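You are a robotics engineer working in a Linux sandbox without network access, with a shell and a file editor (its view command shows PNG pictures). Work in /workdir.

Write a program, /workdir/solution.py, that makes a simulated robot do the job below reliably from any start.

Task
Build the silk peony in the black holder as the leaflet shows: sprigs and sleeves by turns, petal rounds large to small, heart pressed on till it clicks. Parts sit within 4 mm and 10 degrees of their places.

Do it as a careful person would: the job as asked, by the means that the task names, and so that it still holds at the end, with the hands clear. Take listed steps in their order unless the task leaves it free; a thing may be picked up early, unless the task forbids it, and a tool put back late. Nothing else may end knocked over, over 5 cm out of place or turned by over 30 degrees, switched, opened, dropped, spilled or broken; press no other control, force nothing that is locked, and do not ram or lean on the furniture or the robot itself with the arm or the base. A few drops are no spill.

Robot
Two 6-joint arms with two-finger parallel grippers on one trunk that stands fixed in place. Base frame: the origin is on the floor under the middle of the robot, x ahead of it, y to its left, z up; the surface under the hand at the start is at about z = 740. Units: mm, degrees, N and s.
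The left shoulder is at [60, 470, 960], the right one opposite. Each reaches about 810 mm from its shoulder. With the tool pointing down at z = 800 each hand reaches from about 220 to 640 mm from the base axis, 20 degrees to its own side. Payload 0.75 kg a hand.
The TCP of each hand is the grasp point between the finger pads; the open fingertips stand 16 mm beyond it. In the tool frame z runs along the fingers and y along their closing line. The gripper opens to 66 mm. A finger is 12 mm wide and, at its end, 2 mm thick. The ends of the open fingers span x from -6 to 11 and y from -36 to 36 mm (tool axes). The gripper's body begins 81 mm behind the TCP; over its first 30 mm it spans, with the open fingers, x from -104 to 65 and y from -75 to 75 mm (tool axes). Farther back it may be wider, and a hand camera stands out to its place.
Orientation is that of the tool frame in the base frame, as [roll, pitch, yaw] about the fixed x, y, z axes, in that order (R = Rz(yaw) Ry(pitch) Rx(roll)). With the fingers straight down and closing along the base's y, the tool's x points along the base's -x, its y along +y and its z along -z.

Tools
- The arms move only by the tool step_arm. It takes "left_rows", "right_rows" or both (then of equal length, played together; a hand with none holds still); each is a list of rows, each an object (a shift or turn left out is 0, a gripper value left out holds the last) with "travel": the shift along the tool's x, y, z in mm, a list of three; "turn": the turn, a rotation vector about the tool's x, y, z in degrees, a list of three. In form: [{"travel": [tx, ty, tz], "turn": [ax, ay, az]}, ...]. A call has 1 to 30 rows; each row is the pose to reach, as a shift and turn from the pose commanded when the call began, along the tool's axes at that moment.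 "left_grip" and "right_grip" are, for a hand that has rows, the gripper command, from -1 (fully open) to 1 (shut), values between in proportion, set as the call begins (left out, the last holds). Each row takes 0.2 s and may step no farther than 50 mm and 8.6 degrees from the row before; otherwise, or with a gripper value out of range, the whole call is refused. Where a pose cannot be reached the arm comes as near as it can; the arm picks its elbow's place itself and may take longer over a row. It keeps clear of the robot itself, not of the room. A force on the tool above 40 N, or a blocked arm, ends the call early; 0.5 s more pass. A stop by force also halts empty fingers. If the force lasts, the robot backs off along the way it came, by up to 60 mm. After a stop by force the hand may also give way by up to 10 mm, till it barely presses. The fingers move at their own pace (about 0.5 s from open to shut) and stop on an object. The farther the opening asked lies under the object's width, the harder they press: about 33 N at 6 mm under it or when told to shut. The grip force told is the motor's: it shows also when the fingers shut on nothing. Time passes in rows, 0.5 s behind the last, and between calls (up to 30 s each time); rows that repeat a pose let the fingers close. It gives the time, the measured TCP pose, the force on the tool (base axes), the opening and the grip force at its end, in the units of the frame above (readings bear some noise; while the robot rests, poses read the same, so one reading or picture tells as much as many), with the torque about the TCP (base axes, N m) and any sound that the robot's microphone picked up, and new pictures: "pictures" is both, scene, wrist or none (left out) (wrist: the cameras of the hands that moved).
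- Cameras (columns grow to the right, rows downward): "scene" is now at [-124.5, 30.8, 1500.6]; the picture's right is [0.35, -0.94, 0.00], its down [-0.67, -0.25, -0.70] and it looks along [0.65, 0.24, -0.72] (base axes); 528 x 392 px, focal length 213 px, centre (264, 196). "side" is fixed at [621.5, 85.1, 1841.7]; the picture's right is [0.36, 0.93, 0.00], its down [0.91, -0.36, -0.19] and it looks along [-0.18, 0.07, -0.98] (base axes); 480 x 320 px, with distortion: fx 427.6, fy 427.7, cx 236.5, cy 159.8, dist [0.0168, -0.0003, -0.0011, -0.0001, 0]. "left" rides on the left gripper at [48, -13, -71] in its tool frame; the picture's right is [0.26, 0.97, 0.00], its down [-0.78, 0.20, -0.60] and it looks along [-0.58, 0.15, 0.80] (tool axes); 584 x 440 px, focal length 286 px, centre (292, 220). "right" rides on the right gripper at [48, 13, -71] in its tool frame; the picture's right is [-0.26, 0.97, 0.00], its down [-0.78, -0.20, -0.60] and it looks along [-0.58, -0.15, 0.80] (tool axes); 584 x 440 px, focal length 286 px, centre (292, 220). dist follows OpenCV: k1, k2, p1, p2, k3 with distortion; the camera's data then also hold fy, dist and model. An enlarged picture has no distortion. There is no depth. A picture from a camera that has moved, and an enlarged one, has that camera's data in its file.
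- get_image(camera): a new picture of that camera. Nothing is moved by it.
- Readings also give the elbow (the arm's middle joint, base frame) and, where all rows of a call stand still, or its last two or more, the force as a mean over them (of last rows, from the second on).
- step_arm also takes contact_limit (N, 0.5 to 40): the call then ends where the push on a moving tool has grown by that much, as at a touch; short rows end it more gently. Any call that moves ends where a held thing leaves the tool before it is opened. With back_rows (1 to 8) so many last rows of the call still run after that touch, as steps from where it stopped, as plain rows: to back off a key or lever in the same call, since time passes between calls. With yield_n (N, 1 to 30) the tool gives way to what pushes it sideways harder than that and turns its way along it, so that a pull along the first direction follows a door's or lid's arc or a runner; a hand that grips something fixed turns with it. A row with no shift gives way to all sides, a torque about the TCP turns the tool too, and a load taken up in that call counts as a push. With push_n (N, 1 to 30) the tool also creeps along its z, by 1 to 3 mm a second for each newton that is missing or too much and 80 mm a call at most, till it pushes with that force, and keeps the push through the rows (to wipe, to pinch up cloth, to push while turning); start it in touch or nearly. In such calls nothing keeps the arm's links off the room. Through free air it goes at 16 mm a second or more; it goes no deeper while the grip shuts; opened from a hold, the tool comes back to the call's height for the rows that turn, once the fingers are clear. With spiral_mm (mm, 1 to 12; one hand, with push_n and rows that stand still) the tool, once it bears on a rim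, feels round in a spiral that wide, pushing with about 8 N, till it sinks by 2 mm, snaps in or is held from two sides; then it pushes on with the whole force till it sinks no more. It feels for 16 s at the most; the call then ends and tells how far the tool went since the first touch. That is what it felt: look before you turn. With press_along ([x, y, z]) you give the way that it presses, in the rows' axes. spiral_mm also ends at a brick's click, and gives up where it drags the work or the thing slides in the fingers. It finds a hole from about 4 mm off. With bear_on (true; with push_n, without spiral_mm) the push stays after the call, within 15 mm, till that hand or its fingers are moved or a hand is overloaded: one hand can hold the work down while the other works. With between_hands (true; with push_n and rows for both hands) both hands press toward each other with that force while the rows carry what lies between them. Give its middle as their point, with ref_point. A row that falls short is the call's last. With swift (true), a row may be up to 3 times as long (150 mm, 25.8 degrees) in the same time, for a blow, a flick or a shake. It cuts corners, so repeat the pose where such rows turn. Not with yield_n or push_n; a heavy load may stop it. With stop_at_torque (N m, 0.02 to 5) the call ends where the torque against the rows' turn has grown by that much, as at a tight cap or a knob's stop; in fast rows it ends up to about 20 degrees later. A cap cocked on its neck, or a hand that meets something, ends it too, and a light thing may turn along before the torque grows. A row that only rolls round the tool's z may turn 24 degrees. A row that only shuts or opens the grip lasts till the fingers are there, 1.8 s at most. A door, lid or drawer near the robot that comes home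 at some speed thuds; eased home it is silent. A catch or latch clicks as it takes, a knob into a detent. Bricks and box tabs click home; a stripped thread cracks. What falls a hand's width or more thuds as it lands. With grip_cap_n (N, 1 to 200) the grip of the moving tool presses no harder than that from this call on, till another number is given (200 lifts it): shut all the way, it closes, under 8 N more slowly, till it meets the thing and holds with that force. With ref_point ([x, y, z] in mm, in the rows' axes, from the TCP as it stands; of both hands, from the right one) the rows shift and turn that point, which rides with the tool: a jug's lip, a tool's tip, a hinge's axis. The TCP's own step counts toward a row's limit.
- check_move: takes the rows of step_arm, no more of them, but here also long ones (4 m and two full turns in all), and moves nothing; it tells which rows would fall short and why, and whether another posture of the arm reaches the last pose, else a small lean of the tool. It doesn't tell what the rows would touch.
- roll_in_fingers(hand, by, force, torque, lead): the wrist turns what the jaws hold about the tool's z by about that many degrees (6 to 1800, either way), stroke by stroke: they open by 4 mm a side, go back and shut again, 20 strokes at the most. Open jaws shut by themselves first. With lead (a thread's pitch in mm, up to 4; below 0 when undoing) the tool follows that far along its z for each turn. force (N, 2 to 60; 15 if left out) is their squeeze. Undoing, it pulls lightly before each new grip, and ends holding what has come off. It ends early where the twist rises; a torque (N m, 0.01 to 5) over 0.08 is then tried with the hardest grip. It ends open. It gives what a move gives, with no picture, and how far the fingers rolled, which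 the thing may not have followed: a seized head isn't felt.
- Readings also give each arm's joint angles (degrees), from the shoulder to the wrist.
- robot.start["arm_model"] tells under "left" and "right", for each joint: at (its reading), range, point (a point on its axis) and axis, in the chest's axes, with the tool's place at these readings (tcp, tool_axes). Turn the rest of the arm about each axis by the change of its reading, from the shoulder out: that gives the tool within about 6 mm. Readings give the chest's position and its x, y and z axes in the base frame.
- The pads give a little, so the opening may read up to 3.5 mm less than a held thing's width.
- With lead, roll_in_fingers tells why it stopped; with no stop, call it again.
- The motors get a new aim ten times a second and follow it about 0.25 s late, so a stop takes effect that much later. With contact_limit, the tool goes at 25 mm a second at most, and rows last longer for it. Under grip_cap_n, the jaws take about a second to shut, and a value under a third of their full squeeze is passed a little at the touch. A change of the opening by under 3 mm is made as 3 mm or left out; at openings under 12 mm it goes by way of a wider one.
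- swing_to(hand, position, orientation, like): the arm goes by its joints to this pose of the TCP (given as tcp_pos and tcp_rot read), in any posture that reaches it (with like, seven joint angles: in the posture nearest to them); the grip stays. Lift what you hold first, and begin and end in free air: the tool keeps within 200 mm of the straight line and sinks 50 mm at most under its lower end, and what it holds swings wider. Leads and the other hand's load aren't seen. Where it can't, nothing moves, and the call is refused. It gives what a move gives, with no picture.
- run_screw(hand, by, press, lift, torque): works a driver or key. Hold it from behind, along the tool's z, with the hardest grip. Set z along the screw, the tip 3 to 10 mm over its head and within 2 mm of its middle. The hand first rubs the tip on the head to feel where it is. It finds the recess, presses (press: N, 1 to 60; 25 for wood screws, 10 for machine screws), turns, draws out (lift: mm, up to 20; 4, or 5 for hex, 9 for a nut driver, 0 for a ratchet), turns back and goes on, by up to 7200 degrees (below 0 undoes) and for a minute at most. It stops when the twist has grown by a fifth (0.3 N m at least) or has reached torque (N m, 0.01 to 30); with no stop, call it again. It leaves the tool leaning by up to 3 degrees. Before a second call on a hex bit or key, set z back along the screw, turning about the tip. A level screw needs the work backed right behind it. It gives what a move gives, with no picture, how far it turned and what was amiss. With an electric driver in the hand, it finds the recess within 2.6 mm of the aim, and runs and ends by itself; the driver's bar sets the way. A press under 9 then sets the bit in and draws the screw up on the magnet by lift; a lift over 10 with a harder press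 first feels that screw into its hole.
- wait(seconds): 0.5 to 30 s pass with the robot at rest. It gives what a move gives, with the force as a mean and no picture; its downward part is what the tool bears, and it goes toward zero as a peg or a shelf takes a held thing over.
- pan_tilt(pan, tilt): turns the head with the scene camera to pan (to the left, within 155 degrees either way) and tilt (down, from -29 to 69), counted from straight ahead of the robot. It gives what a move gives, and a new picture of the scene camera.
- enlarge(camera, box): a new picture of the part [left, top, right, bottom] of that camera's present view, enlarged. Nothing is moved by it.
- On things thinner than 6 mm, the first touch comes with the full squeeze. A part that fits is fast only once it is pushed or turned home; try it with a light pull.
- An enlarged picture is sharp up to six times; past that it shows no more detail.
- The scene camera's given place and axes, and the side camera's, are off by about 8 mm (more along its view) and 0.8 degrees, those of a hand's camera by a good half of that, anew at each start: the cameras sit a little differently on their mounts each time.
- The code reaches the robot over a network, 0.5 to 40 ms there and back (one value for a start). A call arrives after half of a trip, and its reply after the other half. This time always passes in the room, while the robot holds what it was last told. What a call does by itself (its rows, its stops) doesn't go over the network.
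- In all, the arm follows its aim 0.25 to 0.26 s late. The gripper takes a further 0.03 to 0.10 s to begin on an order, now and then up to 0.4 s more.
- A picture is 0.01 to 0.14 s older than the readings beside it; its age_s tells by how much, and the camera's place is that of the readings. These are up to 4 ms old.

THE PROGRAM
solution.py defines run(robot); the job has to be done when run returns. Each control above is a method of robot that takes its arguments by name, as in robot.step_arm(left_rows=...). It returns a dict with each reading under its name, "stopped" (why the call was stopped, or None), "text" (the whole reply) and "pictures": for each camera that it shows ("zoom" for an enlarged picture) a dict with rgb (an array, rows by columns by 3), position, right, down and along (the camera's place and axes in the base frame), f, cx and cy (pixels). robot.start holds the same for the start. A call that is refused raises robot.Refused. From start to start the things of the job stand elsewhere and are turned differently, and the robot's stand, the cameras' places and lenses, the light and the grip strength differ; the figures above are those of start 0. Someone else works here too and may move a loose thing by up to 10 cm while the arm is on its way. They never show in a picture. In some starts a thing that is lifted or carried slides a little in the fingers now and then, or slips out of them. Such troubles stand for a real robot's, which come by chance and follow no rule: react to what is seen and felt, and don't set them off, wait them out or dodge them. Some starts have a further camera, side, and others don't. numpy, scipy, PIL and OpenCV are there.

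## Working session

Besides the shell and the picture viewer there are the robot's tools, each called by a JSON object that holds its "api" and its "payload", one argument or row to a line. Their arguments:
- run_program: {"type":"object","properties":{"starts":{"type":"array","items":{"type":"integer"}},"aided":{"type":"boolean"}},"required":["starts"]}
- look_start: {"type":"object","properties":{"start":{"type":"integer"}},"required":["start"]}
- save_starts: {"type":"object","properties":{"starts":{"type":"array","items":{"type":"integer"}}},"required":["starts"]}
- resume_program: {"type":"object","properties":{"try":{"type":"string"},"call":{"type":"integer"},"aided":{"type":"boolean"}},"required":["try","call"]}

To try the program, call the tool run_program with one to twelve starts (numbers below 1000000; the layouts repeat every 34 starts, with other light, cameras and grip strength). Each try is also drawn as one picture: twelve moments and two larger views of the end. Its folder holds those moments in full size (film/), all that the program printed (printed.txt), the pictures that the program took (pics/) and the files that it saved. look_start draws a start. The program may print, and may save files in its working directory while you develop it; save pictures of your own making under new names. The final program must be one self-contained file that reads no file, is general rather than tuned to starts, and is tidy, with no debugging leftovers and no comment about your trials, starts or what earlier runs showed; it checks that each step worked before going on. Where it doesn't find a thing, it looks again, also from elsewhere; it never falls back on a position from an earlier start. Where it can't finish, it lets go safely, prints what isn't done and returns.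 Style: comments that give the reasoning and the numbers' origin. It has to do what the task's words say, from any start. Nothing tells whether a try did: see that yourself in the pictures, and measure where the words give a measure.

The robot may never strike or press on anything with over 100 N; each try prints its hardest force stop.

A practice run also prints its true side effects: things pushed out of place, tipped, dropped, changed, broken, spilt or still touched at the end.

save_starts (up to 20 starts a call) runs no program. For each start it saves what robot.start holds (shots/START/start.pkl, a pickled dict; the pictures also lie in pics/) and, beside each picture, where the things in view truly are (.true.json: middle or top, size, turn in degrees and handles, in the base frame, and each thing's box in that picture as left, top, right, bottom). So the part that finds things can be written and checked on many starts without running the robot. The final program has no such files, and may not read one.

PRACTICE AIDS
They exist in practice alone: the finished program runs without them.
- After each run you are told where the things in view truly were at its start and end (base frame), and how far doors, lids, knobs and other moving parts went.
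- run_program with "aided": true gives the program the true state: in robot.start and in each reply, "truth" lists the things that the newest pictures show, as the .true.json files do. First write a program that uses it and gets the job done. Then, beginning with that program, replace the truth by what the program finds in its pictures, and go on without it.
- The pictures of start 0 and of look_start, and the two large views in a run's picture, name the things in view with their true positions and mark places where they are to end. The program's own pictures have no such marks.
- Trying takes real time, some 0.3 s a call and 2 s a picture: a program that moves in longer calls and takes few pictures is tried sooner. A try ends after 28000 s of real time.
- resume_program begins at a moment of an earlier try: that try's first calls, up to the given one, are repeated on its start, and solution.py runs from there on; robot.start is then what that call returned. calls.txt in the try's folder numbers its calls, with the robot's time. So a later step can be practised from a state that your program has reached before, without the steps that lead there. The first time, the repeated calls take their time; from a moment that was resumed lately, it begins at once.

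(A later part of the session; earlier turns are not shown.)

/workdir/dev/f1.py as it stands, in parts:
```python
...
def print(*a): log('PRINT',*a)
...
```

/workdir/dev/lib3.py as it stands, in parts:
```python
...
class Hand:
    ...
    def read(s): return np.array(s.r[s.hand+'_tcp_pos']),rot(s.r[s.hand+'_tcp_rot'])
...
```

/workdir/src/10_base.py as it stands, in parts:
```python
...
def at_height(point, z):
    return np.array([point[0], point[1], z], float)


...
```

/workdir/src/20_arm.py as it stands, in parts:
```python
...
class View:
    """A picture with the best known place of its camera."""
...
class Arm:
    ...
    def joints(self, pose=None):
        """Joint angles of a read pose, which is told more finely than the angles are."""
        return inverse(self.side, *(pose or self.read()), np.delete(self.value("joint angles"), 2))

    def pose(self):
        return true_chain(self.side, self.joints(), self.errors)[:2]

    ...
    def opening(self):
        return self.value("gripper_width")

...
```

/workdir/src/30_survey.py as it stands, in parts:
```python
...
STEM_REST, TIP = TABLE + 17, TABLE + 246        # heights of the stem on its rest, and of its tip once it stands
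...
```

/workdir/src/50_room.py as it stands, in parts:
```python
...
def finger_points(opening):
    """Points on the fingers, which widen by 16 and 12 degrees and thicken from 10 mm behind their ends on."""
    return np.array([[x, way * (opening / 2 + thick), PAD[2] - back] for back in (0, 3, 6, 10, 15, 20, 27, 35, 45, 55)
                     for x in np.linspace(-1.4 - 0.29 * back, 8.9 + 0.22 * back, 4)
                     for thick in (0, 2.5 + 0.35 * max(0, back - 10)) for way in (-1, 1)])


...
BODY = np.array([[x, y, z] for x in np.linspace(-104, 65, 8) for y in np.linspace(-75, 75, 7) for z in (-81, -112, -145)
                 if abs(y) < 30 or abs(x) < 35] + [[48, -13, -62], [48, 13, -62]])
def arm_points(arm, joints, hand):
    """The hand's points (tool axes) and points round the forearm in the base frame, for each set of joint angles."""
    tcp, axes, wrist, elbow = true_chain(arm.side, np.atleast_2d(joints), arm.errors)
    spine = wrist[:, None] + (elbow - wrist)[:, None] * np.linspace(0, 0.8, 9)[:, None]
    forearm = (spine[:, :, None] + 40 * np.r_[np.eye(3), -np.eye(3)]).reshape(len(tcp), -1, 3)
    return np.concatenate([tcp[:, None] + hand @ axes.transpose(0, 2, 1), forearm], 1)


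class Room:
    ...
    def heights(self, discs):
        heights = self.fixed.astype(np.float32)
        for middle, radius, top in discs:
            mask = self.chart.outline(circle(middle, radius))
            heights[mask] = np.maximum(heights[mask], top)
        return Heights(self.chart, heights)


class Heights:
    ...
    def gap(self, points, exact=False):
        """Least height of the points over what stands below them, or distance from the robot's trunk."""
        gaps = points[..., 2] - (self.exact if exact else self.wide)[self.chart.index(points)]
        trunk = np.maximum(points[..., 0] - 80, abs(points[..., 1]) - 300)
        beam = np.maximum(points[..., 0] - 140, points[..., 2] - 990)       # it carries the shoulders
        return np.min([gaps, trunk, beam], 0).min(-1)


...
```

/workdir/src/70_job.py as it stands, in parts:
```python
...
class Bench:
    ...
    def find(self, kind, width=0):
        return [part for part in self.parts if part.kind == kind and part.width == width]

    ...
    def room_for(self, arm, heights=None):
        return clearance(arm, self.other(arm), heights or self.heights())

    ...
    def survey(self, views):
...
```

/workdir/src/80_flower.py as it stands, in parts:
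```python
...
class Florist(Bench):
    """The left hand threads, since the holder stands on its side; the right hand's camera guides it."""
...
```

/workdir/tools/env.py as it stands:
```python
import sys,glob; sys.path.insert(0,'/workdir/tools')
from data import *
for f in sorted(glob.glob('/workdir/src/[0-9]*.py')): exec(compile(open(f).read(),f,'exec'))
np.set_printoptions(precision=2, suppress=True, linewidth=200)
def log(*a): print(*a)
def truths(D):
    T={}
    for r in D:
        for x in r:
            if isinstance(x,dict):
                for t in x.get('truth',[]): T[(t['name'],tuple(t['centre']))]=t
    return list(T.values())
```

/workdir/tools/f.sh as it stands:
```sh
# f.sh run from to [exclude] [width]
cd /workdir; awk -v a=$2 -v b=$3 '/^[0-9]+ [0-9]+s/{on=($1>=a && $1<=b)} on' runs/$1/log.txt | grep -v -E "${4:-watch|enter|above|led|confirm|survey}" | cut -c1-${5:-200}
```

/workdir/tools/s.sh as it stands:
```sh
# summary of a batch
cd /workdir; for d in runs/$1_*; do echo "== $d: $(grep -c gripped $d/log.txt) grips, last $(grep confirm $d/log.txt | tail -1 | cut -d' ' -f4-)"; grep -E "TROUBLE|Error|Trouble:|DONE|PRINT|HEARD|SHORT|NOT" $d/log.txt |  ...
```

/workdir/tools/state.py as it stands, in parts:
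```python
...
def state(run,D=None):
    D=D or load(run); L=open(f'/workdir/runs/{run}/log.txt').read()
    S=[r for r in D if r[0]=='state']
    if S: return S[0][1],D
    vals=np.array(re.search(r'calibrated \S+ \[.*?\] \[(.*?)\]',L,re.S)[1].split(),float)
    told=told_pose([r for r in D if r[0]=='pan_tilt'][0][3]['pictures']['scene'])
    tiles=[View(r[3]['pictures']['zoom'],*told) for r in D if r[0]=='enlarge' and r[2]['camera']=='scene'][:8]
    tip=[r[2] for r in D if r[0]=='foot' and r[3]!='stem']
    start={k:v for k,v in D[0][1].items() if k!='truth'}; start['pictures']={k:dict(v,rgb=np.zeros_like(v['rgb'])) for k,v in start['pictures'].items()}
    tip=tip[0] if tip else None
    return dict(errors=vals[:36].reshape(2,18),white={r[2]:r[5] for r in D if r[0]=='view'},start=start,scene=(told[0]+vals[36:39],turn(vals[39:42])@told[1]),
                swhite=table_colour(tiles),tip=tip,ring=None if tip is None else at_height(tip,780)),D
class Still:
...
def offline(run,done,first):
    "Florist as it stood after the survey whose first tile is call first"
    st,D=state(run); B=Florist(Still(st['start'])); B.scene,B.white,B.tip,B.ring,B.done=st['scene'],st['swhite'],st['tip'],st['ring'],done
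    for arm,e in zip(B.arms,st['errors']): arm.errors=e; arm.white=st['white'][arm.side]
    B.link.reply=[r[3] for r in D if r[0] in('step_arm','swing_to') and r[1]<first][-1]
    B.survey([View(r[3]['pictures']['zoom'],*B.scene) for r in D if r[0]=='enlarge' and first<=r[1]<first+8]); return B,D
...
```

{"api": "run_program", "payload": {
  "starts": [210,211,212,213,214,215,216,217,218,219,220,221]
}}

```text
start 210: the program ran to its end; ended at 1615 s after 1206 calls; force stops 0; side effects: none; picture: runs/063_start210/film.png
truly, at the start (base frame, mm): stem holder middle [405.0, 145.0, 760.0], turned -88.0 degrees; flower stem middle [299.0, 229.0, 757.0], turned 175.0 degrees; leaf sprig middle [400.0, -208.0, 746.0], turned -91.0 degrees; stem sleeve middle [301.0, -14.0, 759.0], turned 137.0 degrees; leaf sprig middle [455.0, -210.0, 746.0], turned -92.0 degrees; stem sleeve middle [360.0, -101.0, 751.0], turned 137.0 degrees; leaf sprig middle [535.0, -206.0, 746.0], turned 93.0 degrees; stem sleeve middle [307.0, -314.0, 751.0], turned -56.0 degrees; calyx middle [626.0, -264.0, 746.0], turned -115.0 degrees; petal round middle [637.0, 433.0, 747.0], turned -119.0 degrees; petal round middle [426.0, 299.0, 751.0], turned -82.0 degrees; petal round middle [416.0, 444.0, 754.0], turned 31.0 degrees; petal round middle [562.0, 242.0, 754.0], turned 108.0 degrees; petal round middle [569.0, 10.0, 753.0], turned -64.0 degrees; petal round middle [385.0, -30.0, 752.0], turned 44.0 degrees; petal round middle [469.0, -32.0, 750.0], turned 49.0 degrees
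truly, at the end (base frame, mm): stem holder middle [405.0, 145.0, 760.0], turned -88.0 degrees; flower stem middle [406.0, 145.0, 868.0], turned -81.0 degrees; leaf sprig middle [405.0, 144.0, 818.0], turned -42.0 degrees; stem sleeve middle [405.0, 145.0, 832.0], turned 156.0 degrees; leaf sprig middle [406.0, 145.0, 849.0], turned -163.0 degrees; stem sleeve middle [406.0, 145.0, 863.0], turned 154.0 degrees; leaf sprig middle [406.0, 145.0, 879.0], turned 77.0 degrees; stem sleeve middle [405.0, 145.0, 893.0], turned -138.0 degrees; calyx middle [406.0, 145.0, 910.0], turned -132.0 degrees; petal round middle [406.0, 145.0, 923.0], turned -157.0 degrees; petal round middle [406.0, 145.0, 935.0], turned -85.0 degrees; petal round middle [406.0, 145.0, 945.0], turned 22.0 degrees; petal round middle [406.0, 145.0, 953.0], turned 106.0 degrees; petal round middle [406.0, 145.0, 959.0], turned -98.0 degrees; petal round middle [406.0, 145.0, 965.0], turned 55.0 degrees; petal round middle [406.0, 145.0, 971.0], turned 11.0 degrees

start 211: the program ran to its end; ended at 1736 s after 1258 calls; force stops 0; side effects: none; picture: runs/063_start211/film.png
truly, at the start (base frame, mm): stem holder middle [442.0, 44.0, 760.0], turned 5.0 degrees; flower stem middle [298.0, 63.0, 757.0], turned 178.0 degrees; leaf sprig middle [399.0, -318.0, 746.0], turned -86.0 degrees; stem sleeve middle [367.0, -58.0, 751.0], turned 52.0 degrees; leaf sprig middle [465.0, -329.0, 746.0], turned -92.0 degrees; leaf sprig middle [557.0, -301.0, 746.0], turned -107.0 degrees; stem sleeve middle [307.0, -400.0, 751.0], turned 155.0 degrees; calyx middle [488.0, -188.0, 746.0], turned -152.0 degrees; petal round middle [645.0, 329.0, 747.0], turned 90.0 degrees;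 petal round middle [413.0, 195.0, 751.0], turned -65.0 degrees; petal round middle [372.0, 359.0, 754.0], turned -57.0 degrees; petal round middle [600.0, 58.0, 754.0], turned -7.0 degrees; petal round middle [588.0, -58.0, 753.0], turned 32.0 degrees; petal round middle [386.0, -135.0, 752.0], turned 17.0 degrees; petal round middle [478.0, -67.0, 750.0], turned 67.0 degrees; stamen ring middle [268.0, -94.0, 748.0], turned -116.0 degrees
truly, at the end (base frame, mm): stem holder middle [442.0, 44.0, 760.0], turned 5.0 degrees; flower stem middle [442.0, 44.0, 868.0], turned -87.0 degrees; leaf sprig middle [442.0, 44.0, 818.0], turned -55.0 degrees; stem sleeve middle [442.0, 44.0, 832.0], turned 60.0 degrees; leaf sprig middle [442.0, 44.0, 849.0], turned 176.0 degrees; stem sleeve middle [442.0, 45.0, 863.0], turned 107.0 degrees; leaf sprig middle [442.0, 45.0, 879.0], turned -105.0 degrees; calyx middle [442.0, 44.0, 910.0], turned -116.0 degrees; petal round middle [442.0, 45.0, 923.0], turned 61.0 degrees; petal round middle [442.0, 44.0, 935.0], turned -89.0 degrees; petal round middle [442.0, 45.0, 945.0], turned -36.0 degrees; petal round middle [442.0, 44.0, 953.0], turned 112.0 degrees; petal round middle [442.0, 45.0, 959.0], turned 1.0 degrees; petal round middle [442.0, 44.0, 965.0], turned 19.0 degrees; petal round middle [442.0, 44.0, 971.0], turned 47.0 degrees; stamen ring middle [442.0, 45.0, 976.0], turned -65.0 degrees

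start 212: the program ran to its end; ended at 1754 s after 1221 calls; force stops 0; side effects: none; picture: runs/063_start212/film.png
truly, at the start (base frame, mm): stem holder middle [444.0, 97.0, 760.0], turned -90.0 degrees; flower stem middle [307.0, 166.0, 757.0], turned -177.0 degrees; leaf sprig middle [400.0, -229.0, 746.0], turned -88.0 degrees; stem sleeve middle [354.0, 83.0, 751.0], turned -136.0 degrees; leaf sprig middle [466.0, -252.0, 746.0], turned -83.0 degrees; stem sleeve middle [276.0, -135.0, 751.0], turned -177.0 degrees; leaf sprig middle [533.0, -262.0, 746.0], turned -90.0 degrees; stem sleeve middle [440.0, -377.0, 751.0], turned -49.0 degrees; calyx middle [310.0, -289.0, 754.0], turned -32.0 degrees; petal round middle [641.0, 351.0, 747.0], turned 55.0 degrees; petal round middle [426.0, 258.0, 751.0], turned -79.0 degrees; petal round middle [445.0, 405.0, 754.0], turned -29.0 degrees; petal round middle [572.0, 169.0, 754.0], turned 126.0 degrees; petal round middle [580.0, -1.0, 753.0], turned 85.0 degrees; petal round middle [388.0, -61.0, 752.0], turned 27.0 degrees; petal round middle [479.0, -14.0, 750.0], turned 89.0 degrees
truly, at the end (base frame, mm): stem holder middle [444.0, 97.0, 760.0], turned -90.0 degrees; flower stem middle [444.0, 98.0, 868.0], turned -84.0 degrees; leaf sprig middle [444.0, 98.0, 818.0], turned 136.0 degrees; stem sleeve middle [444.0, 98.0, 832.0], turned -116.0 degrees; leaf sprig middle [445.0, 97.0, 849.0], turned -163.0 degrees; stem sleeve middle [444.0, 98.0, 863.0], turned -136.0 degrees; leaf sprig middle [444.0, 98.0, 879.0], turned -95.0 degrees; stem sleeve middle [444.0, 97.0, 893.0], turned -94.0 degrees; calyx middle [444.0, 98.0, 910.0], turned -28.0 degrees; petal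 round middle [444.0, 98.0, 923.0], turned 24.0 degrees; petal round middle [444.0, 98.0, 935.0], turned -91.0 degrees; petal round middle [444.0, 97.0, 945.0], turned -63.0 degrees; petal round middle [444.0, 98.0, 953.0], turned 170.0 degrees; petal round middle [444.0, 98.0, 959.0], turned 36.0 degrees; petal round middle [444.0, 98.0, 965.0], turned 15.0 degrees; petal round middle [444.0, 97.0, 971.0], turned 29.0 degrees

start 213: the program ran to its end; ended at 1868 s after 1458 calls; force stops 0; side effects: none; picture: runs/063_start213/film.png
truly, at the start (base frame, mm): stem holder middle [550.0, 174.0, 760.0], turned 42.0 degrees; flower stem middle [343.0, 249.0, 757.0], turned 174.0 degrees; leaf sprig middle [445.0, -167.0, 746.0], turned 94.0 degrees; stem sleeve middle [337.0, 78.0, 745.0], turned -132.0 degrees; leaf sprig middle [509.0, -131.0, 746.0], turned -92.0 degrees; stem sleeve middle [322.0, -77.0, 751.0], turned -125.0 degrees; leaf sprig middle [624.0, -148.0, 746.0], turned 76.0 degrees; stem sleeve middle [375.0, -167.0, 759.0], turned -139.0 degrees; calyx middle [570.0, -83.0, 746.0], turned 94.0 degrees; petal round middle [776.0, 532.0, 747.0], turned 151.0 degrees; petal round middle [468.0, 388.0, 751.0], turned -78.0 degrees; petal round middle [497.0, 546.0, 754.0], turned -43.0 degrees; petal round middle [617.0, 358.0, 754.0], turned 44.0 degrees; petal round middle [627.0, 40.0, 753.0], turned 10.0 degrees; petal round middle [450.0, 49.0, 752.0], turned 64.0 degrees; petal round middle [534.0, 0.0, 750.0], turned -96.0 degrees
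truly, at the end (base frame, mm): stem holder middle [550.0, 174.0, 760.0], turned 42.0 degrees; flower stem middle [550.0, 173.0, 868.0], turned -68.0 degrees; leaf sprig middle [550.0, 174.0, 818.0], turned 127.0 degrees; stem sleeve middle [550.0, 174.0, 832.0], turned 141.0 degrees; leaf sprig middle [550.0, 173.0, 849.0], turned 6.0 degrees; stem sleeve middle [550.0, 174.0, 863.0], turned -101.0 degrees; leaf sprig middle [550.0, 174.0, 879.0], turned 71.0 degrees; stem sleeve middle [551.0, 173.0, 893.0], turned -117.0 degrees; calyx middle [550.0, 173.0, 910.0], turned 127.0 degrees; petal round middle [550.0, 173.0, 923.0], turned 94.0 degrees; petal round middle [551.0, 173.0, 935.0], turned -98.0 degrees; petal round middle [550.0, 173.0, 945.0], turned -84.0 degrees; petal round middle [551.0, 174.0, 953.0], turned 26.0 degrees; petal round middle [550.0, 173.0, 959.0], turned -55.0 degrees; petal round middle [550.0, 173.0, 965.0], turned 62.0 degrees; petal round middle [550.0, 174.0, 971.0], turned -110.0 degrees

start 214: the program ran to its end; ended at 1756 s after 1289 calls; force stops 0; side effects: none; picture: runs/063_start214/film.png
truly, at the start (base frame, mm): stem holder middle [562.0, 134.0, 760.0], turned -97.0 degrees; flower stem middle [355.0, 233.0, 757.0], turned 180.0 degrees; leaf sprig middle [442.0, -186.0, 746.0], turned -92.0 degrees; stem sleeve middle [331.0, -62.0, 751.0], turned -15.0 degrees; leaf sprig middle [511.0, -217.0, 746.0], turned -96.0 degrees; stem sleeve middle [467.0, -83.0, 751.0], turned -16.0 degrees; leaf sprig middle [600.0, -146.0, 746.0], turned -84.0 degrees; stem sleeve middle [356.0, -337.0, 751.0], turned -40.0 degrees; calyx middle [528.0, -104.0, 746.0], turned -48.0 degrees;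 petal round middle [652.0, 416.0, 747.0], turned -108.0 degrees; petal round middle [463.0, 295.0, 751.0], turned -65.0 degrees; petal round middle [478.0, 451.0, 754.0], turned 8.0 degrees; petal round middle [607.0, 263.0, 754.0], turned 133.0 degrees; petal round middle [619.0, -10.0, 753.0], turned -32.0 degrees; petal round middle [413.0, 78.0, 752.0], turned -14.0 degrees; petal round middle [421.0, 4.0, 750.0], turned 83.0 degrees
truly, at the end (base frame, mm): stem holder middle [562.0, 134.0, 760.0], turned -97.0 degrees; flower stem middle [562.0, 134.0, 868.0], turned -72.0 degrees; leaf sprig middle [562.0, 134.0, 818.0], turned -54.0 degrees; leaf sprig middle [562.0, 133.0, 879.0], turned -102.0 degrees; stem sleeve middle [561.0, 134.0, 863.0], turned 3.0 degrees; leaf sprig middle [562.0, 134.0, 849.0], turned -4.0 degrees; calyx middle [562.0, 133.0, 910.0], turned -14.0 degrees; petal round middle [561.0, 133.0, 923.0], turned -142.0 degrees; petal round middle [562.0, 133.0, 935.0], turned -51.0 degrees; petal round middle [562.0, 133.0, 945.0], turned 4.0 degrees; petal round middle [562.0, 133.0, 953.0], turned 151.0 degrees; petal round middle [562.0, 133.0, 959.0], turned -11.0 degrees; petal round middle [561.0, 133.0, 965.0], turned 0.0 degrees; petal round middle [562.0, 134.0, 971.0], turned 108.0 degrees; stamen ring middle [562.0, 133.0, 976.0], turned -80.0 degrees; flower heart middle [562.0, 134.0, 987.0], turned -9.0 degrees

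start 215: the program ran to its end; ended at 1866 s after 1323 calls; force stops 0; side effects: none; picture: runs/063_start215/film.png
truly, at the start (base frame, mm): stem holder middle [455.0, 14.0, 760.0], turned 0.0 degrees; flower stem middle [297.0, 137.0, 757.0], turned -178.0 degrees; leaf sprig middle [393.0, -245.0, 746.0], turned -90.0 degrees; stem sleeve middle [441.0, 87.0, 751.0], turned 168.0 degrees; leaf sprig middle [459.0, -280.0, 746.0], turned -95.0 degrees; stem sleeve middle [355.0, -180.0, 751.0], turned -14.0 degrees; leaf sprig middle [577.0, -278.0, 746.0], turned 126.0 degrees; stem sleeve middle [269.0, -360.0, 751.0], turned 133.0 degrees; calyx middle [361.0, -351.0, 746.0], turned 104.0 degrees; petal round middle [589.0, 400.0, 747.0], turned -179.0 degrees; petal round middle [433.0, 197.0, 751.0], turned 25.0 degrees; petal round middle [389.0, 363.0, 754.0], turned -115.0 degrees; petal round middle [614.0, 264.0, 754.0], turned 22.0 degrees; petal round middle [574.0, -20.0, 753.0], turned -86.0 degrees; petal round middle [414.0, -110.0, 752.0], turned -134.0 degrees; petal round middle [529.0, -118.0, 750.0], turned 33.0 degrees
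truly, at the end (base frame, mm): stem holder middle [455.0, 14.0, 760.0], turned 0.0 degrees; flower stem middle [455.0, 14.0, 868.0], turned -88.0 degrees; leaf sprig middle [455.0, 14.0, 818.0], turned -43.0 degrees; stem sleeve middle [455.0, 14.0, 863.0], turned -170.0 degrees; leaf sprig middle [455.0, 14.0, 849.0], turned 176.0 degrees; stem sleeve middle [455.0, 15.0, 832.0], turned 17.0 degrees; leaf sprig middle [454.0, 14.0, 879.0], turned -107.0 degrees; stem sleeve middle [454.0, 14.0, 893.0], turned 129.0 degrees; calyx middle [455.0, 14.0, 910.0], turned -163.0 degrees; petal round middle [454.0, 14.0, 923.0], turned 146.0 degrees; petal round middle [454.0, 14.0, 935.0], turned 42.0 degrees; petal round middle [454.0, 14.0, 945.0], turned -116.0 degrees; petal round middle [454.0, 14.0, 953.0], turned -7.0 degrees; petal round middle [455.0, 14.0, 959.0], turned -68.0 degrees; petal round middle [454.0, 14.0, 965.0], turned -74.0 degrees; petal round middle [454.0, 14.0, 971.0], turned 47.0 degrees

start 216: the program ran to its end; ended at 264 s after 177 calls; force stops 0; side effects: none; picture: runs/063_start216/film.png
truly, at the start (base frame, mm): stem holder middle [432.0, 154.0, 760.0], turned -110.0 degrees; flower stem middle [297.0, 242.0, 757.0], turned -176.0 degrees; leaf sprig middle [393.0, -145.0, 746.0], turned -89.0 degrees; stem sleeve middle [280.0, 32.0, 745.0], turned -90.0 degrees; leaf sprig middle [459.0, -144.0, 746.0], turned -103.0 degrees; stem sleeve middle [268.0, -128.0, 751.0], turned -96.0 degrees; leaf sprig middle [536.0, -131.0, 746.0], turned -81.0 degrees; stem sleeve middle [406.0, -37.0, 751.0], turned 62.0 degrees; calyx middle [427.0, -273.0, 746.0], turned -155.0 degrees; petal round middle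 [651.0, 479.0, 747.0], turned -158.0 degrees; petal round middle [394.0, 351.0, 751.0], turned 0.0 degrees; petal round middle [406.0, 497.0, 754.0], turned 79.0 degrees; petal round middle [565.0, 300.0, 754.0], turned -70.0 degrees; petal round middle [588.0, 7.0, 753.0], turned -102.0 degrees; petal round middle [394.0, 21.0, 752.0], turned 170.0 degrees; petal round middle [486.0, 28.0, 750.0], turned 159.0 degrees
truly, at the end (base frame, mm): stem holder middle [432.0, 154.0, 760.0], turned -110.0 degrees; flower stem middle [432.0, 153.0, 868.0], turned -21.0 degrees; leaf sprig middle [393.0, -145.0, 746.0], turned -89.0 degrees; stem sleeve middle [280.0, 32.0, 745.0], turned -90.0 degrees; leaf sprig middle [459.0, -144.0, 746.0], turned -103.0 degrees; stem sleeve middle [268.0, -128.0, 751.0], turned -96.0 degrees; leaf sprig middle [536.0, -131.0, 746.0], turned -81.0 degrees; stem sleeve middle [406.0, -37.0, 751.0], turned 62.0 degrees; calyx middle [427.0, -273.0, 746.0], turned -155.0 degrees; petal round middle [651.0, 479.0, 747.0], turned -158.0 degrees; petal round middle [394.0, 351.0, 751.0], turned 0.0 degrees; petal round middle [406.0, 497.0, 754.0], turned 79.0 degrees; petal round middle [565.0, 300.0, 754.0], turned -70.0 degrees; petal round middle [543.0, 199.0, 753.0], turned -85.0 degrees; petal round middle [394.0, 21.0, 752.0], turned 170.0 degrees; petal round middle [486.0, 28.0, 750.0], turned 159.0 degrees

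start 217: the program ran to its end; ended at 1639 s after 1199 calls; force stops 0; side effects: none; picture: runs/063_start217/film.png
truly, at the start (base frame, mm): stem holder middle [521.0, 54.0, 760.0], turned -72.0 degrees; flower stem middle [301.0, 142.0, 757.0], turned -179.0 degrees; leaf sprig middle [395.0, -296.0, 746.0], turned -87.0 degrees; stem sleeve middle [407.0, -17.0, 751.0], turned 144.0 degrees; leaf sprig middle [462.0, -260.0, 746.0], turned -88.0 degrees; stem sleeve middle [372.0, -146.0, 751.0], turned -105.0 degrees; leaf sprig middle [618.0, -207.0, 746.0], turned -90.0 degrees; stem sleeve middle [292.0, -355.0, 751.0], turned -43.0 degrees; calyx middle [300.0, -15.0, 746.0], turned 94.0 degrees; petal round middle [560.0, 412.0, 747.0], turned 165.0 degrees; petal round middle [431.0, 226.0, 751.0], turned -74.0 degrees; petal round middle [389.0, 410.0, 754.0], turned 98.0 degrees; petal round middle [578.0, 219.0, 754.0], turned 68.0 degrees; petal round middle [558.0, -64.0, 753.0], turned -2.0 degrees; petal round middle [387.0, -82.0, 752.0], turned 39.0 degrees; petal round middle [470.0, -83.0, 750.0], turned 65.0 degrees
truly, at the end (base frame, mm): stem holder middle [521.0, 54.0, 760.0], turned -72.0 degrees; flower stem middle [521.0, 53.0, 868.0], turned -81.0 degrees; leaf sprig middle [521.0, 53.0, 849.0], turned -172.0 degrees; leaf sprig middle [521.0, 53.0, 818.0], turned -43.0 degrees; stem sleeve middle [520.0, 53.0, 863.0], turned -88.0 degrees; leaf sprig middle [521.0, 53.0, 879.0], turned -97.0 degrees; stem sleeve middle [520.0, 53.0, 893.0], turned -17.0 degrees; calyx middle [521.0, 53.0, 910.0], turned 139.0 degrees; petal round middle [521.0, 53.0, 923.0], turned 145.0 degrees; petal round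 middle [520.0, 53.0, 935.0], turned -58.0 degrees; petal round middle [521.0, 53.0, 945.0], turned 97.0 degrees; petal round middle [521.0, 53.0, 953.0], turned 52.0 degrees; petal round middle [520.0, 53.0, 959.0], turned -105.0 degrees; petal round middle [520.0, 53.0, 965.0], turned 108.0 degrees; petal round middle [521.0, 53.0, 971.0], turned 140.0 degrees; stamen ring middle [521.0, 53.0, 976.0], turned 173.0 degrees

start 218: the program ran to its end; ended at 1906 s after 1308 calls; force stops 0; side effects: none; picture: runs/063_start218/film.png
truly, at the start (base frame, mm): stem holder middle [489.0, 13.0, 760.0], turned -49.0 degrees; flower stem middle [349.0, 113.0, 757.0], turned -176.0 degrees; leaf sprig middle [454.0, -346.0, 746.0], turned -95.0 degrees; stem sleeve middle [341.0, -40.0, 751.0], turned -125.0 degrees; leaf sprig middle [509.0, -295.0, 746.0], turned -90.0 degrees; stem sleeve middle [407.0, -264.0, 751.0], turned 154.0 degrees; leaf sprig middle [599.0, -394.0, 746.0], turned 71.0 degrees; stem sleeve middle [350.0, -433.0, 751.0], turned 79.0 degrees; calyx middle [404.0, -349.0, 746.0], turned 168.0 degrees; petal round middle [727.0, 352.0, 747.0], turned -80.0 degrees; petal round middle [468.0, 183.0, 751.0], turned 173.0 degrees; petal round middle [473.0, 340.0, 754.0], turned -155.0 degrees; petal round middle [625.0, 211.0, 754.0], turned -10.0 degrees; petal round middle [608.0, -249.0, 753.0], turned -6.0 degrees; petal round middle [446.0, -130.0, 752.0], turned 156.0 degrees; petal round middle [584.0, -143.0, 750.0], turned -112.0 degrees
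truly, at the end (base frame, mm): stem holder middle [489.0, 13.0, 760.0], turned -49.0 degrees; flower stem middle [489.0, 13.0, 868.0], turned -86.0 degrees; leaf sprig middle [490.0, 13.0, 818.0], turned -44.0 degrees; leaf sprig middle [489.0, 12.0, 849.0], turned -177.0 degrees; stem sleeve middle [489.0, 13.0, 863.0], turned 160.0 degrees; leaf sprig middle [489.0, 13.0, 879.0], turned -107.0 degrees; stem sleeve middle [489.0, 12.0, 893.0], turned 166.0 degrees; petal round middle [489.0, 12.0, 923.0], turned -115.0 degrees; petal round middle [489.0, 12.0, 935.0], turned 176.0 degrees; petal round middle [489.0, 12.0, 945.0], turned -156.0 degrees; petal round middle [489.0, 12.0, 953.0], turned -28.0 degrees; petal round middle [489.0, 12.0, 959.0], turned 41.0 degrees; petal round middle [489.0, 13.0, 965.0], turned 165.0 degrees; petal round middle [489.0, 12.0, 971.0], turned -71.0 degrees; stamen ring middle [490.0, 12.0, 976.0], turned 111.0 degrees; flower heart middle [489.0, 12.0, 987.0], turned -173.0 degrees

start 219: the program ran to its end; ended at 1821 s after 1311 calls; force stops 0; side effects: none; picture: runs/063_start219/film.png
truly, at the start (base frame, mm): stem holder middle [537.0, 127.0, 760.0], turned 173.0 degrees; flower stem middle [297.0, 205.0, 757.0], turned -173.0 degrees; leaf sprig middle [388.0, -172.0, 746.0], turned -87.0 degrees; stem sleeve middle [297.0, -75.0, 759.0], turned 157.0 degrees; leaf sprig middle [460.0, -217.0, 746.0], turned -86.0 degrees; stem sleeve middle [309.0, -176.0, 759.0], turned -40.0 degrees; leaf sprig middle [577.0, -174.0, 746.0], turned 113.0 degrees; stem sleeve middle [342.0, -307.0, 751.0], turned 169.0 degrees; calyx middle [471.0, -101.0, 746.0], turned 29.0 degrees;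 petal round middle [610.0, 448.0, 747.0], turned -33.0 degrees; petal round middle [443.0, 299.0, 751.0], turned -85.0 degrees; petal round middle [417.0, 467.0, 754.0], turned -107.0 degrees; petal round middle [580.0, 288.0, 754.0], turned 91.0 degrees; petal round middle [569.0, -15.0, 753.0], turned 67.0 degrees; petal round middle [388.0, -26.0, 752.0], turned 58.0 degrees; petal round middle [379.0, 56.0, 750.0], turned -37.0 degrees
truly, at the end (base frame, mm): stem holder middle [537.0, 127.0, 760.0], turned 173.0 degrees; flower stem middle [537.0, 127.0, 868.0], turned -75.0 degrees; leaf sprig middle [537.0, 127.0, 818.0], turned -56.0 degrees; stem sleeve middle [537.0, 127.0, 832.0], turned -177.0 degrees; leaf sprig middle [537.0, 127.0, 849.0], turned 177.0 degrees; stem sleeve middle [537.0, 127.0, 863.0], turned -8.0 degrees; leaf sprig middle [538.0, 127.0, 879.0], turned 48.0 degrees; calyx middle [537.0, 127.0, 910.0], turned 37.0 degrees; petal round middle [537.0, 127.0, 923.0], turned -59.0 degrees; petal round middle [537.0, 126.0, 935.0], turned -82.0 degrees; petal round middle [537.0, 127.0, 945.0], turned -107.0 degrees; petal round middle [537.0, 127.0, 953.0], turned 77.0 degrees; petal round middle [536.0, 127.0, 959.0], turned 43.0 degrees; petal round middle [537.0, 127.0, 965.0], turned 84.0 degrees; petal round middle [537.0, 127.0, 971.0], turned -22.0 degrees; stamen ring middle [537.0, 127.0, 976.0], turned -43.0 degrees

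start 220: the program ran to its end; ended at 1738 s after 1252 calls; force stops 0; side effects: none; picture: runs/063_start220/film.png
truly, at the start (base frame, mm): stem holder middle [451.0, 61.0, 760.0], turned -61.0 degrees; flower stem middle [306.0, 150.0, 757.0], turned 174.0 degrees; leaf sprig middle [392.0, -250.0, 746.0], turned 80.0 degrees; stem sleeve middle [297.0, 2.0, 751.0], turned 8.0 degrees; leaf sprig middle [467.0, -282.0, 746.0], turned -86.0 degrees; stem sleeve middle [275.0, -113.0, 751.0], turned 128.0 degrees; leaf sprig middle [545.0, -311.0, 746.0], turned -68.0 degrees; stem sleeve middle [260.0, -372.0, 751.0], turned 135.0 degrees; calyx middle [624.0, -171.0, 746.0], turned -131.0 degrees; petal round middle [584.0, 436.0, 747.0], turned -36.0 degrees; petal round middle [418.0, 214.0, 751.0], turned 164.0 degrees; petal round middle [388.0, 387.0, 754.0], turned 41.0 degrees; petal round middle [565.0, 243.0, 754.0], turned -161.0 degrees; petal round middle [601.0, -39.0, 753.0], turned 5.0 degrees; petal round middle [394.0, -76.0, 752.0], turned 15.0 degrees; petal round middle [481.0, -125.0, 750.0], turned 30.0 degrees
truly, at the end (base frame, mm): stem holder middle [451.0, 61.0, 760.0], turned -61.0 degrees; flower stem middle [451.0, 61.0, 868.0], turned -85.0 degrees; leaf sprig middle [450.0, 61.0, 818.0], turned 102.0 degrees; stem sleeve middle [451.0, 61.0, 832.0], turned 26.0 degrees; leaf sprig middle [451.0, 61.0, 849.0], turned 153.0 degrees; stem sleeve middle [451.0, 62.0, 863.0], turned 167.0 degrees; leaf sprig middle [451.0, 61.0, 879.0], turned 18.0 degrees; stem sleeve middle [451.0, 61.0, 893.0], turned -18.0 degrees; calyx middle [451.0, 61.0, 910.0], turned -99.0 degrees; petal round middle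 [450.0, 61.0, 923.0], turned -77.0 degrees; petal round middle [451.0, 61.0, 935.0], turned 154.0 degrees; petal round middle [450.0, 61.0, 945.0], turned 39.0 degrees; petal round middle [450.0, 62.0, 953.0], turned 177.0 degrees; petal round middle [450.0, 61.0, 959.0], turned 11.0 degrees; petal round middle [450.0, 61.0, 965.0], turned 22.0 degrees; petal round middle [451.0, 62.0, 971.0], turned -58.0 degrees

start 221: the program ran to its end; ended at 1698 s after 1223 calls; force stops 0; side effects: none; picture: runs/063_start221/film.png
truly, at the start (base frame, mm): stem holder middle [520.0, 48.0, 760.0], turned 74.0 degrees; flower stem middle [301.0, 132.0, 757.0], turned 177.0 degrees; leaf sprig middle [405.0, -225.0, 746.0], turned -98.0 degrees; stem sleeve middle [355.0, -143.0, 751.0], turned -109.0 degrees; leaf sprig middle [468.0, -222.0, 746.0], turned -86.0 degrees; stem sleeve middle [263.0, -101.0, 751.0], turned -121.0 degrees; leaf sprig middle [543.0, -205.0, 746.0], turned -95.0 degrees; stem sleeve middle [359.0, -333.0, 751.0], turned 151.0 degrees; calyx middle [443.0, -343.0, 746.0], turned 141.0 degrees; petal round middle [709.0, 346.0, 747.0], turned -178.0 degrees; petal round middle [424.0, 233.0, 751.0], turned -82.0 degrees; petal round middle [353.0, 390.0, 754.0], turned -135.0 degrees; petal round middle [595.0, 215.0, 754.0], turned -5.0 degrees; petal round middle [571.0, -83.0, 753.0], turned 2.0 degrees; petal round middle [389.0, -26.0, 752.0], turned 15.0 degrees; petal round middle [465.0, -98.0, 750.0], turned 96.0 degrees
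truly, at the end (base frame, mm): stem holder middle [520.0, 48.0, 760.0], turned 74.0 degrees; flower stem middle [520.0, 48.0, 868.0], turned -81.0 degrees; leaf sprig middle [520.0, 49.0, 818.0], turned -40.0 degrees; stem sleeve middle [520.0, 48.0, 863.0], turned -133.0 degrees; leaf sprig middle [520.0, 48.0, 849.0], turned -160.0 degrees; stem sleeve middle [520.0, 49.0, 832.0], turned -74.0 degrees; leaf sprig middle [520.0, 49.0, 879.0], turned -86.0 degrees; stem sleeve middle [519.0, 49.0, 893.0], turned -114.0 degrees; calyx middle [519.0, 49.0, 910.0], turned 179.0 degrees; petal round middle [519.0, 48.0, 923.0], turned 154.0 degrees; petal round middle [520.0, 49.0, 935.0], turned -74.0 degrees; petal round middle [519.0, 48.0, 945.0], turned -109.0 degrees; petal round middle [520.0, 48.0, 953.0], turned -20.0 degrees; petal round middle [519.0, 48.0, 959.0], turned 58.0 degrees; petal round middle [519.0, 49.0, 965.0], turned 14.0 degrees; petal round middle [519.0, 48.0, 971.0], turned 157.0 degrees
```

```bash
cd /workdir; sh tools/s.sh 063 8 170; sh tools/f.sh 063_start216 60 300 "watch|enter|travel|opened" 260 | tail -40
```

```text
== runs/063_start210: 27 grips, last ('heart', 0) 21.0
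184 265s TROUBLE the sprig was not gripped
245 342s HEARD ['heard: thud']
767 1033s TROUBLE the 112 mm petal round did not go in
1200 1602s HEARD ['heard: snap']
1206 1614s PRINT The peony is built, and its heart has clicked home.
== runs/063_start211: 28 grips, last ('heart', 0) 19.5
707 997s TROUBLE the 122 mm petal round is not where it was, or stands on its head
1252 1722s HEARD ['heard: snap']
1258 1736s PRINT The peony is built, and its heart has clicked home.
== runs/063_start212: 27 grips, last ('heart', 0) 19.5
1215 1741s HEARD ['heard: snap']
1221 1754s PRINT The peony is built, and its heart has clicked home.
== runs/063_start213: 34 grips, last ('heart', 0) 18.5
802 1040s SHORT 1 ['out of reach, approached as far as the arm can: row 1 (row 1: joint 2 at its end (1 is at the shoulder); short by 4.0 mm and 0.0 degrees)']
802 1040s TROUBLE the left arm stopped short: out of reach
830 1066s TROUBLE the 122 mm petal round was not gripped
859 1092s TROUBLE the 122 mm petal round was not gripped
888 1119s TROUBLE the 122 mm petal round was not gripped
1371 1770s TROUBLE the heart did not go in
1452 1855s HEARD ['heard: snap']
1458 1868s PRINT The peony is built, and its heart has clicked home.
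== runs/063_start214: 25 grips, last ('heart', 0) 19.0
1191 1646s HEARD ['heard: snap']
1192 1649s HEARD ['heard: pop']
1198 1652s TROUBLE the heart did not click
1283 1742s HEARD ['heard: snap']
1289 1756s PRINT The peony is built, and its heart has clicked home.
== runs/063_start215: 29 grips, last ('heart', 0) 18.5
1317 1852s HEARD ['heard: snap']
1323 1866s PRINT The peony is built, and its heart has clicked home.
== runs/063_start216: 2 grips, last 
167 246s TROUBLE the left arm has no free way
169 250s TROUBLE the left arm has no free way
171 253s TROUBLE the left arm has no free way
173 257s TROUBLE the left arm has no free way
175 261s TROUBLE the left arm has no free way
177 264s PRINT While letting go: the left arm has no free way.
177 264s PRINT While letting go: the left arm has no free way.
177 264s PRINT Not finished: the left arm has no free way. Still to go on: sprig, sleeve, sprig, sleeve, sprig, sleeve, calyx, 122 mm petal round, 112 mm petal round, 98 
== runs/063_start217: 25 grips, last ('heart', 0) 18.0
223 327s HEARD ['heard: thud']
1193 1624s HEARD ['heard: snap']
1199 1638s PRINT The peony is built, and its heart has clicked home.
== runs/063_start218: 31 grips, last ('heart', 0) 18.0
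325 510s HEARD ['heard: thud']
1302 1892s HEARD ['heard: snap']
1308 1906s PRINT The peony is built, and its heart has clicked home.
== runs/063_start219: 26 grips, last ('heart', 0) 20.5
1060 1504s TROUBLE the underside of the stamen is not in sight
1085 1536s TROUBLE the underside of the stamen is not in sight
1142 1608s TROUBLE the two views of the stamen disagree
1166 1639s TROUBLE the two views of the stamen disagree
1196 1674s TROUBLE the stamen is not where it was, or stands on its head
1305 1806s HEARD ['heard: snap']
1311 1821s PRINT The peony is built, and its heart has clicked home.
== runs/063_start220: 29 grips, last ('heart', 0) 19.0
654 946s TROUBLE the calyx was not gripped
1246 1725s HEARD ['heard: snap']
1252 1738s PRINT The peony is built, and its heart has clicked home.
== runs/063_start221: 27 grips, last ('heart', 0) 19.0
193 294s HEARD ['heard: thud']
601 856s TROUBLE the calyx was not gripped
1217 1684s HEARD ['heard: snap']
1223 1698s PRINT The peony is built, and its heart has clicked home.
69 96s survey [('42 mm petal round', [479.0, 26.0, 748.0]), ('56 mm petal round', [388.0, 20.0, 748.0]), ('122 mm petal round', [645.0, 475.0, 748.0]), ('112 mm petal round', [389.0, 349.0, 748.0]), ('98 mm petal round', [402.0, 495.0, 748.0]), ('84 mm petal r
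69 96s survey [('42 mm petal round', [479.0, 25.0, 748.0]), ('112 mm petal round', [389.0, 349.0, 748.0]), ('122 mm petal round', [646.0, 475.0, 748.0]), ('56 mm petal round', [387.0, 20.0, 748.0]), ('98 mm petal round', [403.0, 495.0, 748.0]), ('70 mm petal r
69 96s calibrated 0.13217291258711605 [48, 81, 22] [ 0.61  0.25  0.11 -1.3   0.82  3.95 -0.12 -1.96  0.72  0.22 -0.27 -0.03  2.25  2.07 -8.18 -0.18  0.06 -0.19  0.26 -0.24 -0.05 -1.46  3.21  2.56  1.33  0.34 -1.13 -0.25  0.05  0.01 -3.54 -3.08  7.78 -0.05  0.0
 -3.25  4.38 -8.05 -0.44 -0.32 -0.07]
69 96s blocked 70 mm petal round
69 96s draw 70 mm petal round left [582.84   3.57 747.49] 70 -20 25
77 127s down [-1.    1.38 -0.17] [-0.21  0.04  0.03] [3.3 4.4 3.1 3.6 4.3 2.6]
78 129s pinched 0.5 32.8 [-17.3, 15.9, 3.8]
79 129s look 
82 132s look 
89 140s down [-0.29  0.76 -0.54] [ 0.44 -0.02  0.52] [-1.5  3.3  2.3  3.2  3.5  3.1  4. ]
91 141s look 
92 142s blocked 70 mm petal round
92 142s relocate 70 mm petal round left [549.69  65.22 747.49] [541.  195.  747.5] -24.577239190359137
97 152s inspect 70 mm petal round [549.58  68.16 745.76] [-0.11  2.94 -1.73] 0.22010666968326467
106 161s down [-0.89  0.9   0.04] [ 0.02 -0.05 -0.18] [3.6 3.5 3.5 2.6 3.1 2.7 2.3 6.3 3.6]
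107 162s gripped 70 mm petal round 12.2 -39.57723919035914 18 [-0.31 -0.   -0.95] [ 5.69  0.   18.91]
115 172s down [ 1.3   0.04 -0.73] [ 0.05 -0.51  0.13] [-3.   4.1  4.2  5.3  3.3  4.4]
122 185s outline stem [289.07 295.28 756.94] [ 0.06 -1.   -0.  ] 0.3885620357615512
122 185s inspect stem [289.07 295.28 756.94] [-0.21 -3.04 -0.06] 0.3885620357615512
128 192s down [ 0.02 -0.21 -0.53] [-0.13  0.36  0.07] [4.2 4.2 4.1 4.3 4.8 5.1]
129 192s gripped stem 9.5 -86.7054887991335 -30 [-0.87 -0.   -0.5 ] [48.51 -0.   36.2 ]
140 211s sight stem mouth [-0.59 -1.37  2.17] 0.01 end [-0.73 -0.94  2.12] 0.06
152 226s above 5 [ 0.16 -0.25  0.31]
159 232s led 24 [-0.26  0.37 22.05]
161 234s TROUBLE the left arm has no free way
163 239s TROUBLE the left arm has no free way
165 242s TROUBLE the left arm has no free way
167 246s TROUBLE the left arm has no free way
169 250s TROUBLE the left arm has no free way
171 253s TROUBLE the left arm has no free way
173 257s TROUBLE the left arm has no free way
175 261s TROUBLE the left arm has no free way
177 264s PRINT While letting go: the left arm has no free way.
177 264s PRINT While letting go: the left arm has no free way.
177 264s PRINT Not finished: the left arm has no free way. Still to go on: sprig, sleeve, sprig, sleeve, sprig, sleeve, calyx, 122 mm petal round, 112 mm petal round, 98 mm petal round, 84 mm petal round, 70 mm petal round, 56 mm petal round, 42 mm petal round
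```

```bash
cd /workdir; sh tools/f.sh 063_start216 115 165 "enter|opened" 260; cat > /tmp/a.py <<'E'
exec(open('/workdir/tools/state.py').read())
run='063_start216'
st,D=state(run)
first=[r[1] for r in D if r[0]=='enlarge' and r[2]['camera']=='scene'][0]
B=Florist(Still(st['start'])); B.scene,B.white=st['scene'],st['swhite']
for arm,e in zip(B.arms,st['errors']): arm.errors=e; arm.white=st['white'][arm.side]
B.link.reply=[r[3] for r in D if r[0] in('step_arm','swing_to') and r[1]<first][-1]
B.survey([View(r[3]['pictures']['zoom'],*B.scene) for r in D if r[0]=='enlarge' and first<=r[1]<first+8])
B.ring=B.find('holder')[0].top; B.tip=at_height(B.ring,TIP); B.done=1
B.parts=[p for p in B.parts if p.kind!='stem']
B.find('round',70)[0].top=np.array([541,195,747.5])
for c in (159,160,161,163):
    B.link.reply=[r[3] for r in D if r[0] in('step_arm','swing_to') and r[1]<=c][-1]
    a=B.left; print(c,a.joints(),a.pose()[0],a.opening(),B.room_for(a)(a.joints()))
    hand=np.r_[BODY, finger_points(a.opening())[::5]]
    P=arm_points(a,a.joints(),hand)[0]; H=B.heights()
    g=H.gap(P[:,None]); k=np.argsort(g)[:4]; print(k,len(BODY),len(hand),g[k],P[k])
print(B.tip)
E
python3 /tmp/a.py 2>&1 | cut -c1-250 | tail -22
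```

```text
115 172s down [ 1.3   0.04 -0.73] [ 0.05 -0.51  0.13] [-3.   4.1  4.2  5.3  3.3  4.4]
118 179s travel left [ 43.39   2.79 134.03 -19.92  66.46 -34.18] 1
122 185s outline stem [289.07 295.28 756.94] [ 0.06 -1.   -0.  ] 0.3885620357615512
122 185s inspect stem [289.07 295.28 756.94] [-0.21 -3.04 -0.06] 0.3885620357615512
128 192s down [ 0.02 -0.21 -0.53] [-0.13  0.36  0.07] [4.2 4.2 4.1 4.3 4.8 5.1]
129 192s gripped stem 9.5 -86.7054887991335 -30 [-0.87 -0.   -0.5 ] [48.51 -0.   36.2 ]
130 194s travel left [  55.34   17.1   122.36 -102.01   38.07  129.83] 1
134 202s watch [(50, 230), (105, 205)]
134 202s travel right [ 65.55  22.16  91.62 -30.81  30.84  47.12] 1
136 207s watching [-0.36  0.01 -0.07] True
137 207s travel right [ 40.91  51.82  38.5   32.05  64.9  -60.46] 2
139 211s watching [-0.66 -0.52 -3.25] True
140 211s sight stem mouth [-0.59 -1.37  2.17] 0.01 end [-0.73 -0.94  2.12] 0.06
140 211s travel right [-13.52 -29.97 114.79   2.28  82.3   -5.78] 1
152 226s above 5 [ 0.16 -0.25  0.31]
159 232s led 24 [-0.26  0.37 22.05]
161 234s travel left [-14.07 -29.86 114.78   2.04  84.23  -7.36] None
161 234s TROUBLE the left arm has no free way
163 239s travel left [-14.07 -29.86 114.78   2.04  84.23  -7.36] None
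163 239s TROUBLE the left arm has no free way
165 242s travel left [-14.07 -29.86 114.78   2.04  84.23  -7.36] None
165 242s TROUBLE the left arm has no free way
survey [('42 mm petal round', [480.0, 26.0, 748.0]), ('112 mm petal round', [389.0, 349.0, 748.0]), ('122 mm petal round', [646.0, 475.0, 748.0]), ('56 mm petal round', [387.0, 20.0, 748.0]), ('98 mm petal round', [402.0, 495.0, 748.0]), ('70 mm peta
159 [  55.49   31.28  122.96 -118.98   44.38  152.42] [419.69 153.47 817.96] 9.5 [-193.31]
[113 116 119 122] 110 142 [-193.31 -192.21 -191.55 -190.24] [[430.02 158.58 802.69]
 [424.35 144.93 803.79]
 [423.76 157.29 804.45]
 [418.08 148.73 805.76]]
160 [  55.69   31.83  123.24 -119.11   44.55  153.11] [417.13 154.78 812.85] 35.5 [-198.68]
[113 116 119 122] 110 142 [-198.68 -197.17 -196.88 -195.15] [[429.81 172.71 797.32]
 [419.23 133.52 798.83]
 [423.57 171.4  799.12]
 [412.97 137.32 800.85]]
161 [  65.42   22.56  134.13 -108.8    48.28  150.99] [347.45 171.96 837.62] 35.5 [-7.79]
[151 145 157 171] 110 142 [-7.79 -2.91  2.56 17.84] [[ 132.21  214.95  964.91]
 [ 137.09  204.36  937.27]
 [ 127.34  225.53  992.56]
 [ 157.59  246.7  1007.84]]
163 [  65.52   22.37  134.28 -108.72   48.26  151.16] [346.65 172.17 838.22] 45.5 [-8.5]
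[151 145 157 193] 110 142 [-8.5  -3.63  3.2  17.44] [[ 131.5   215.37  965.57]
 [ 136.37  204.76  937.93]
 [ 126.63  225.98  993.2 ]
 [  97.44  289.64 1159.02]]
[427.37 151.72 986.  ]
```

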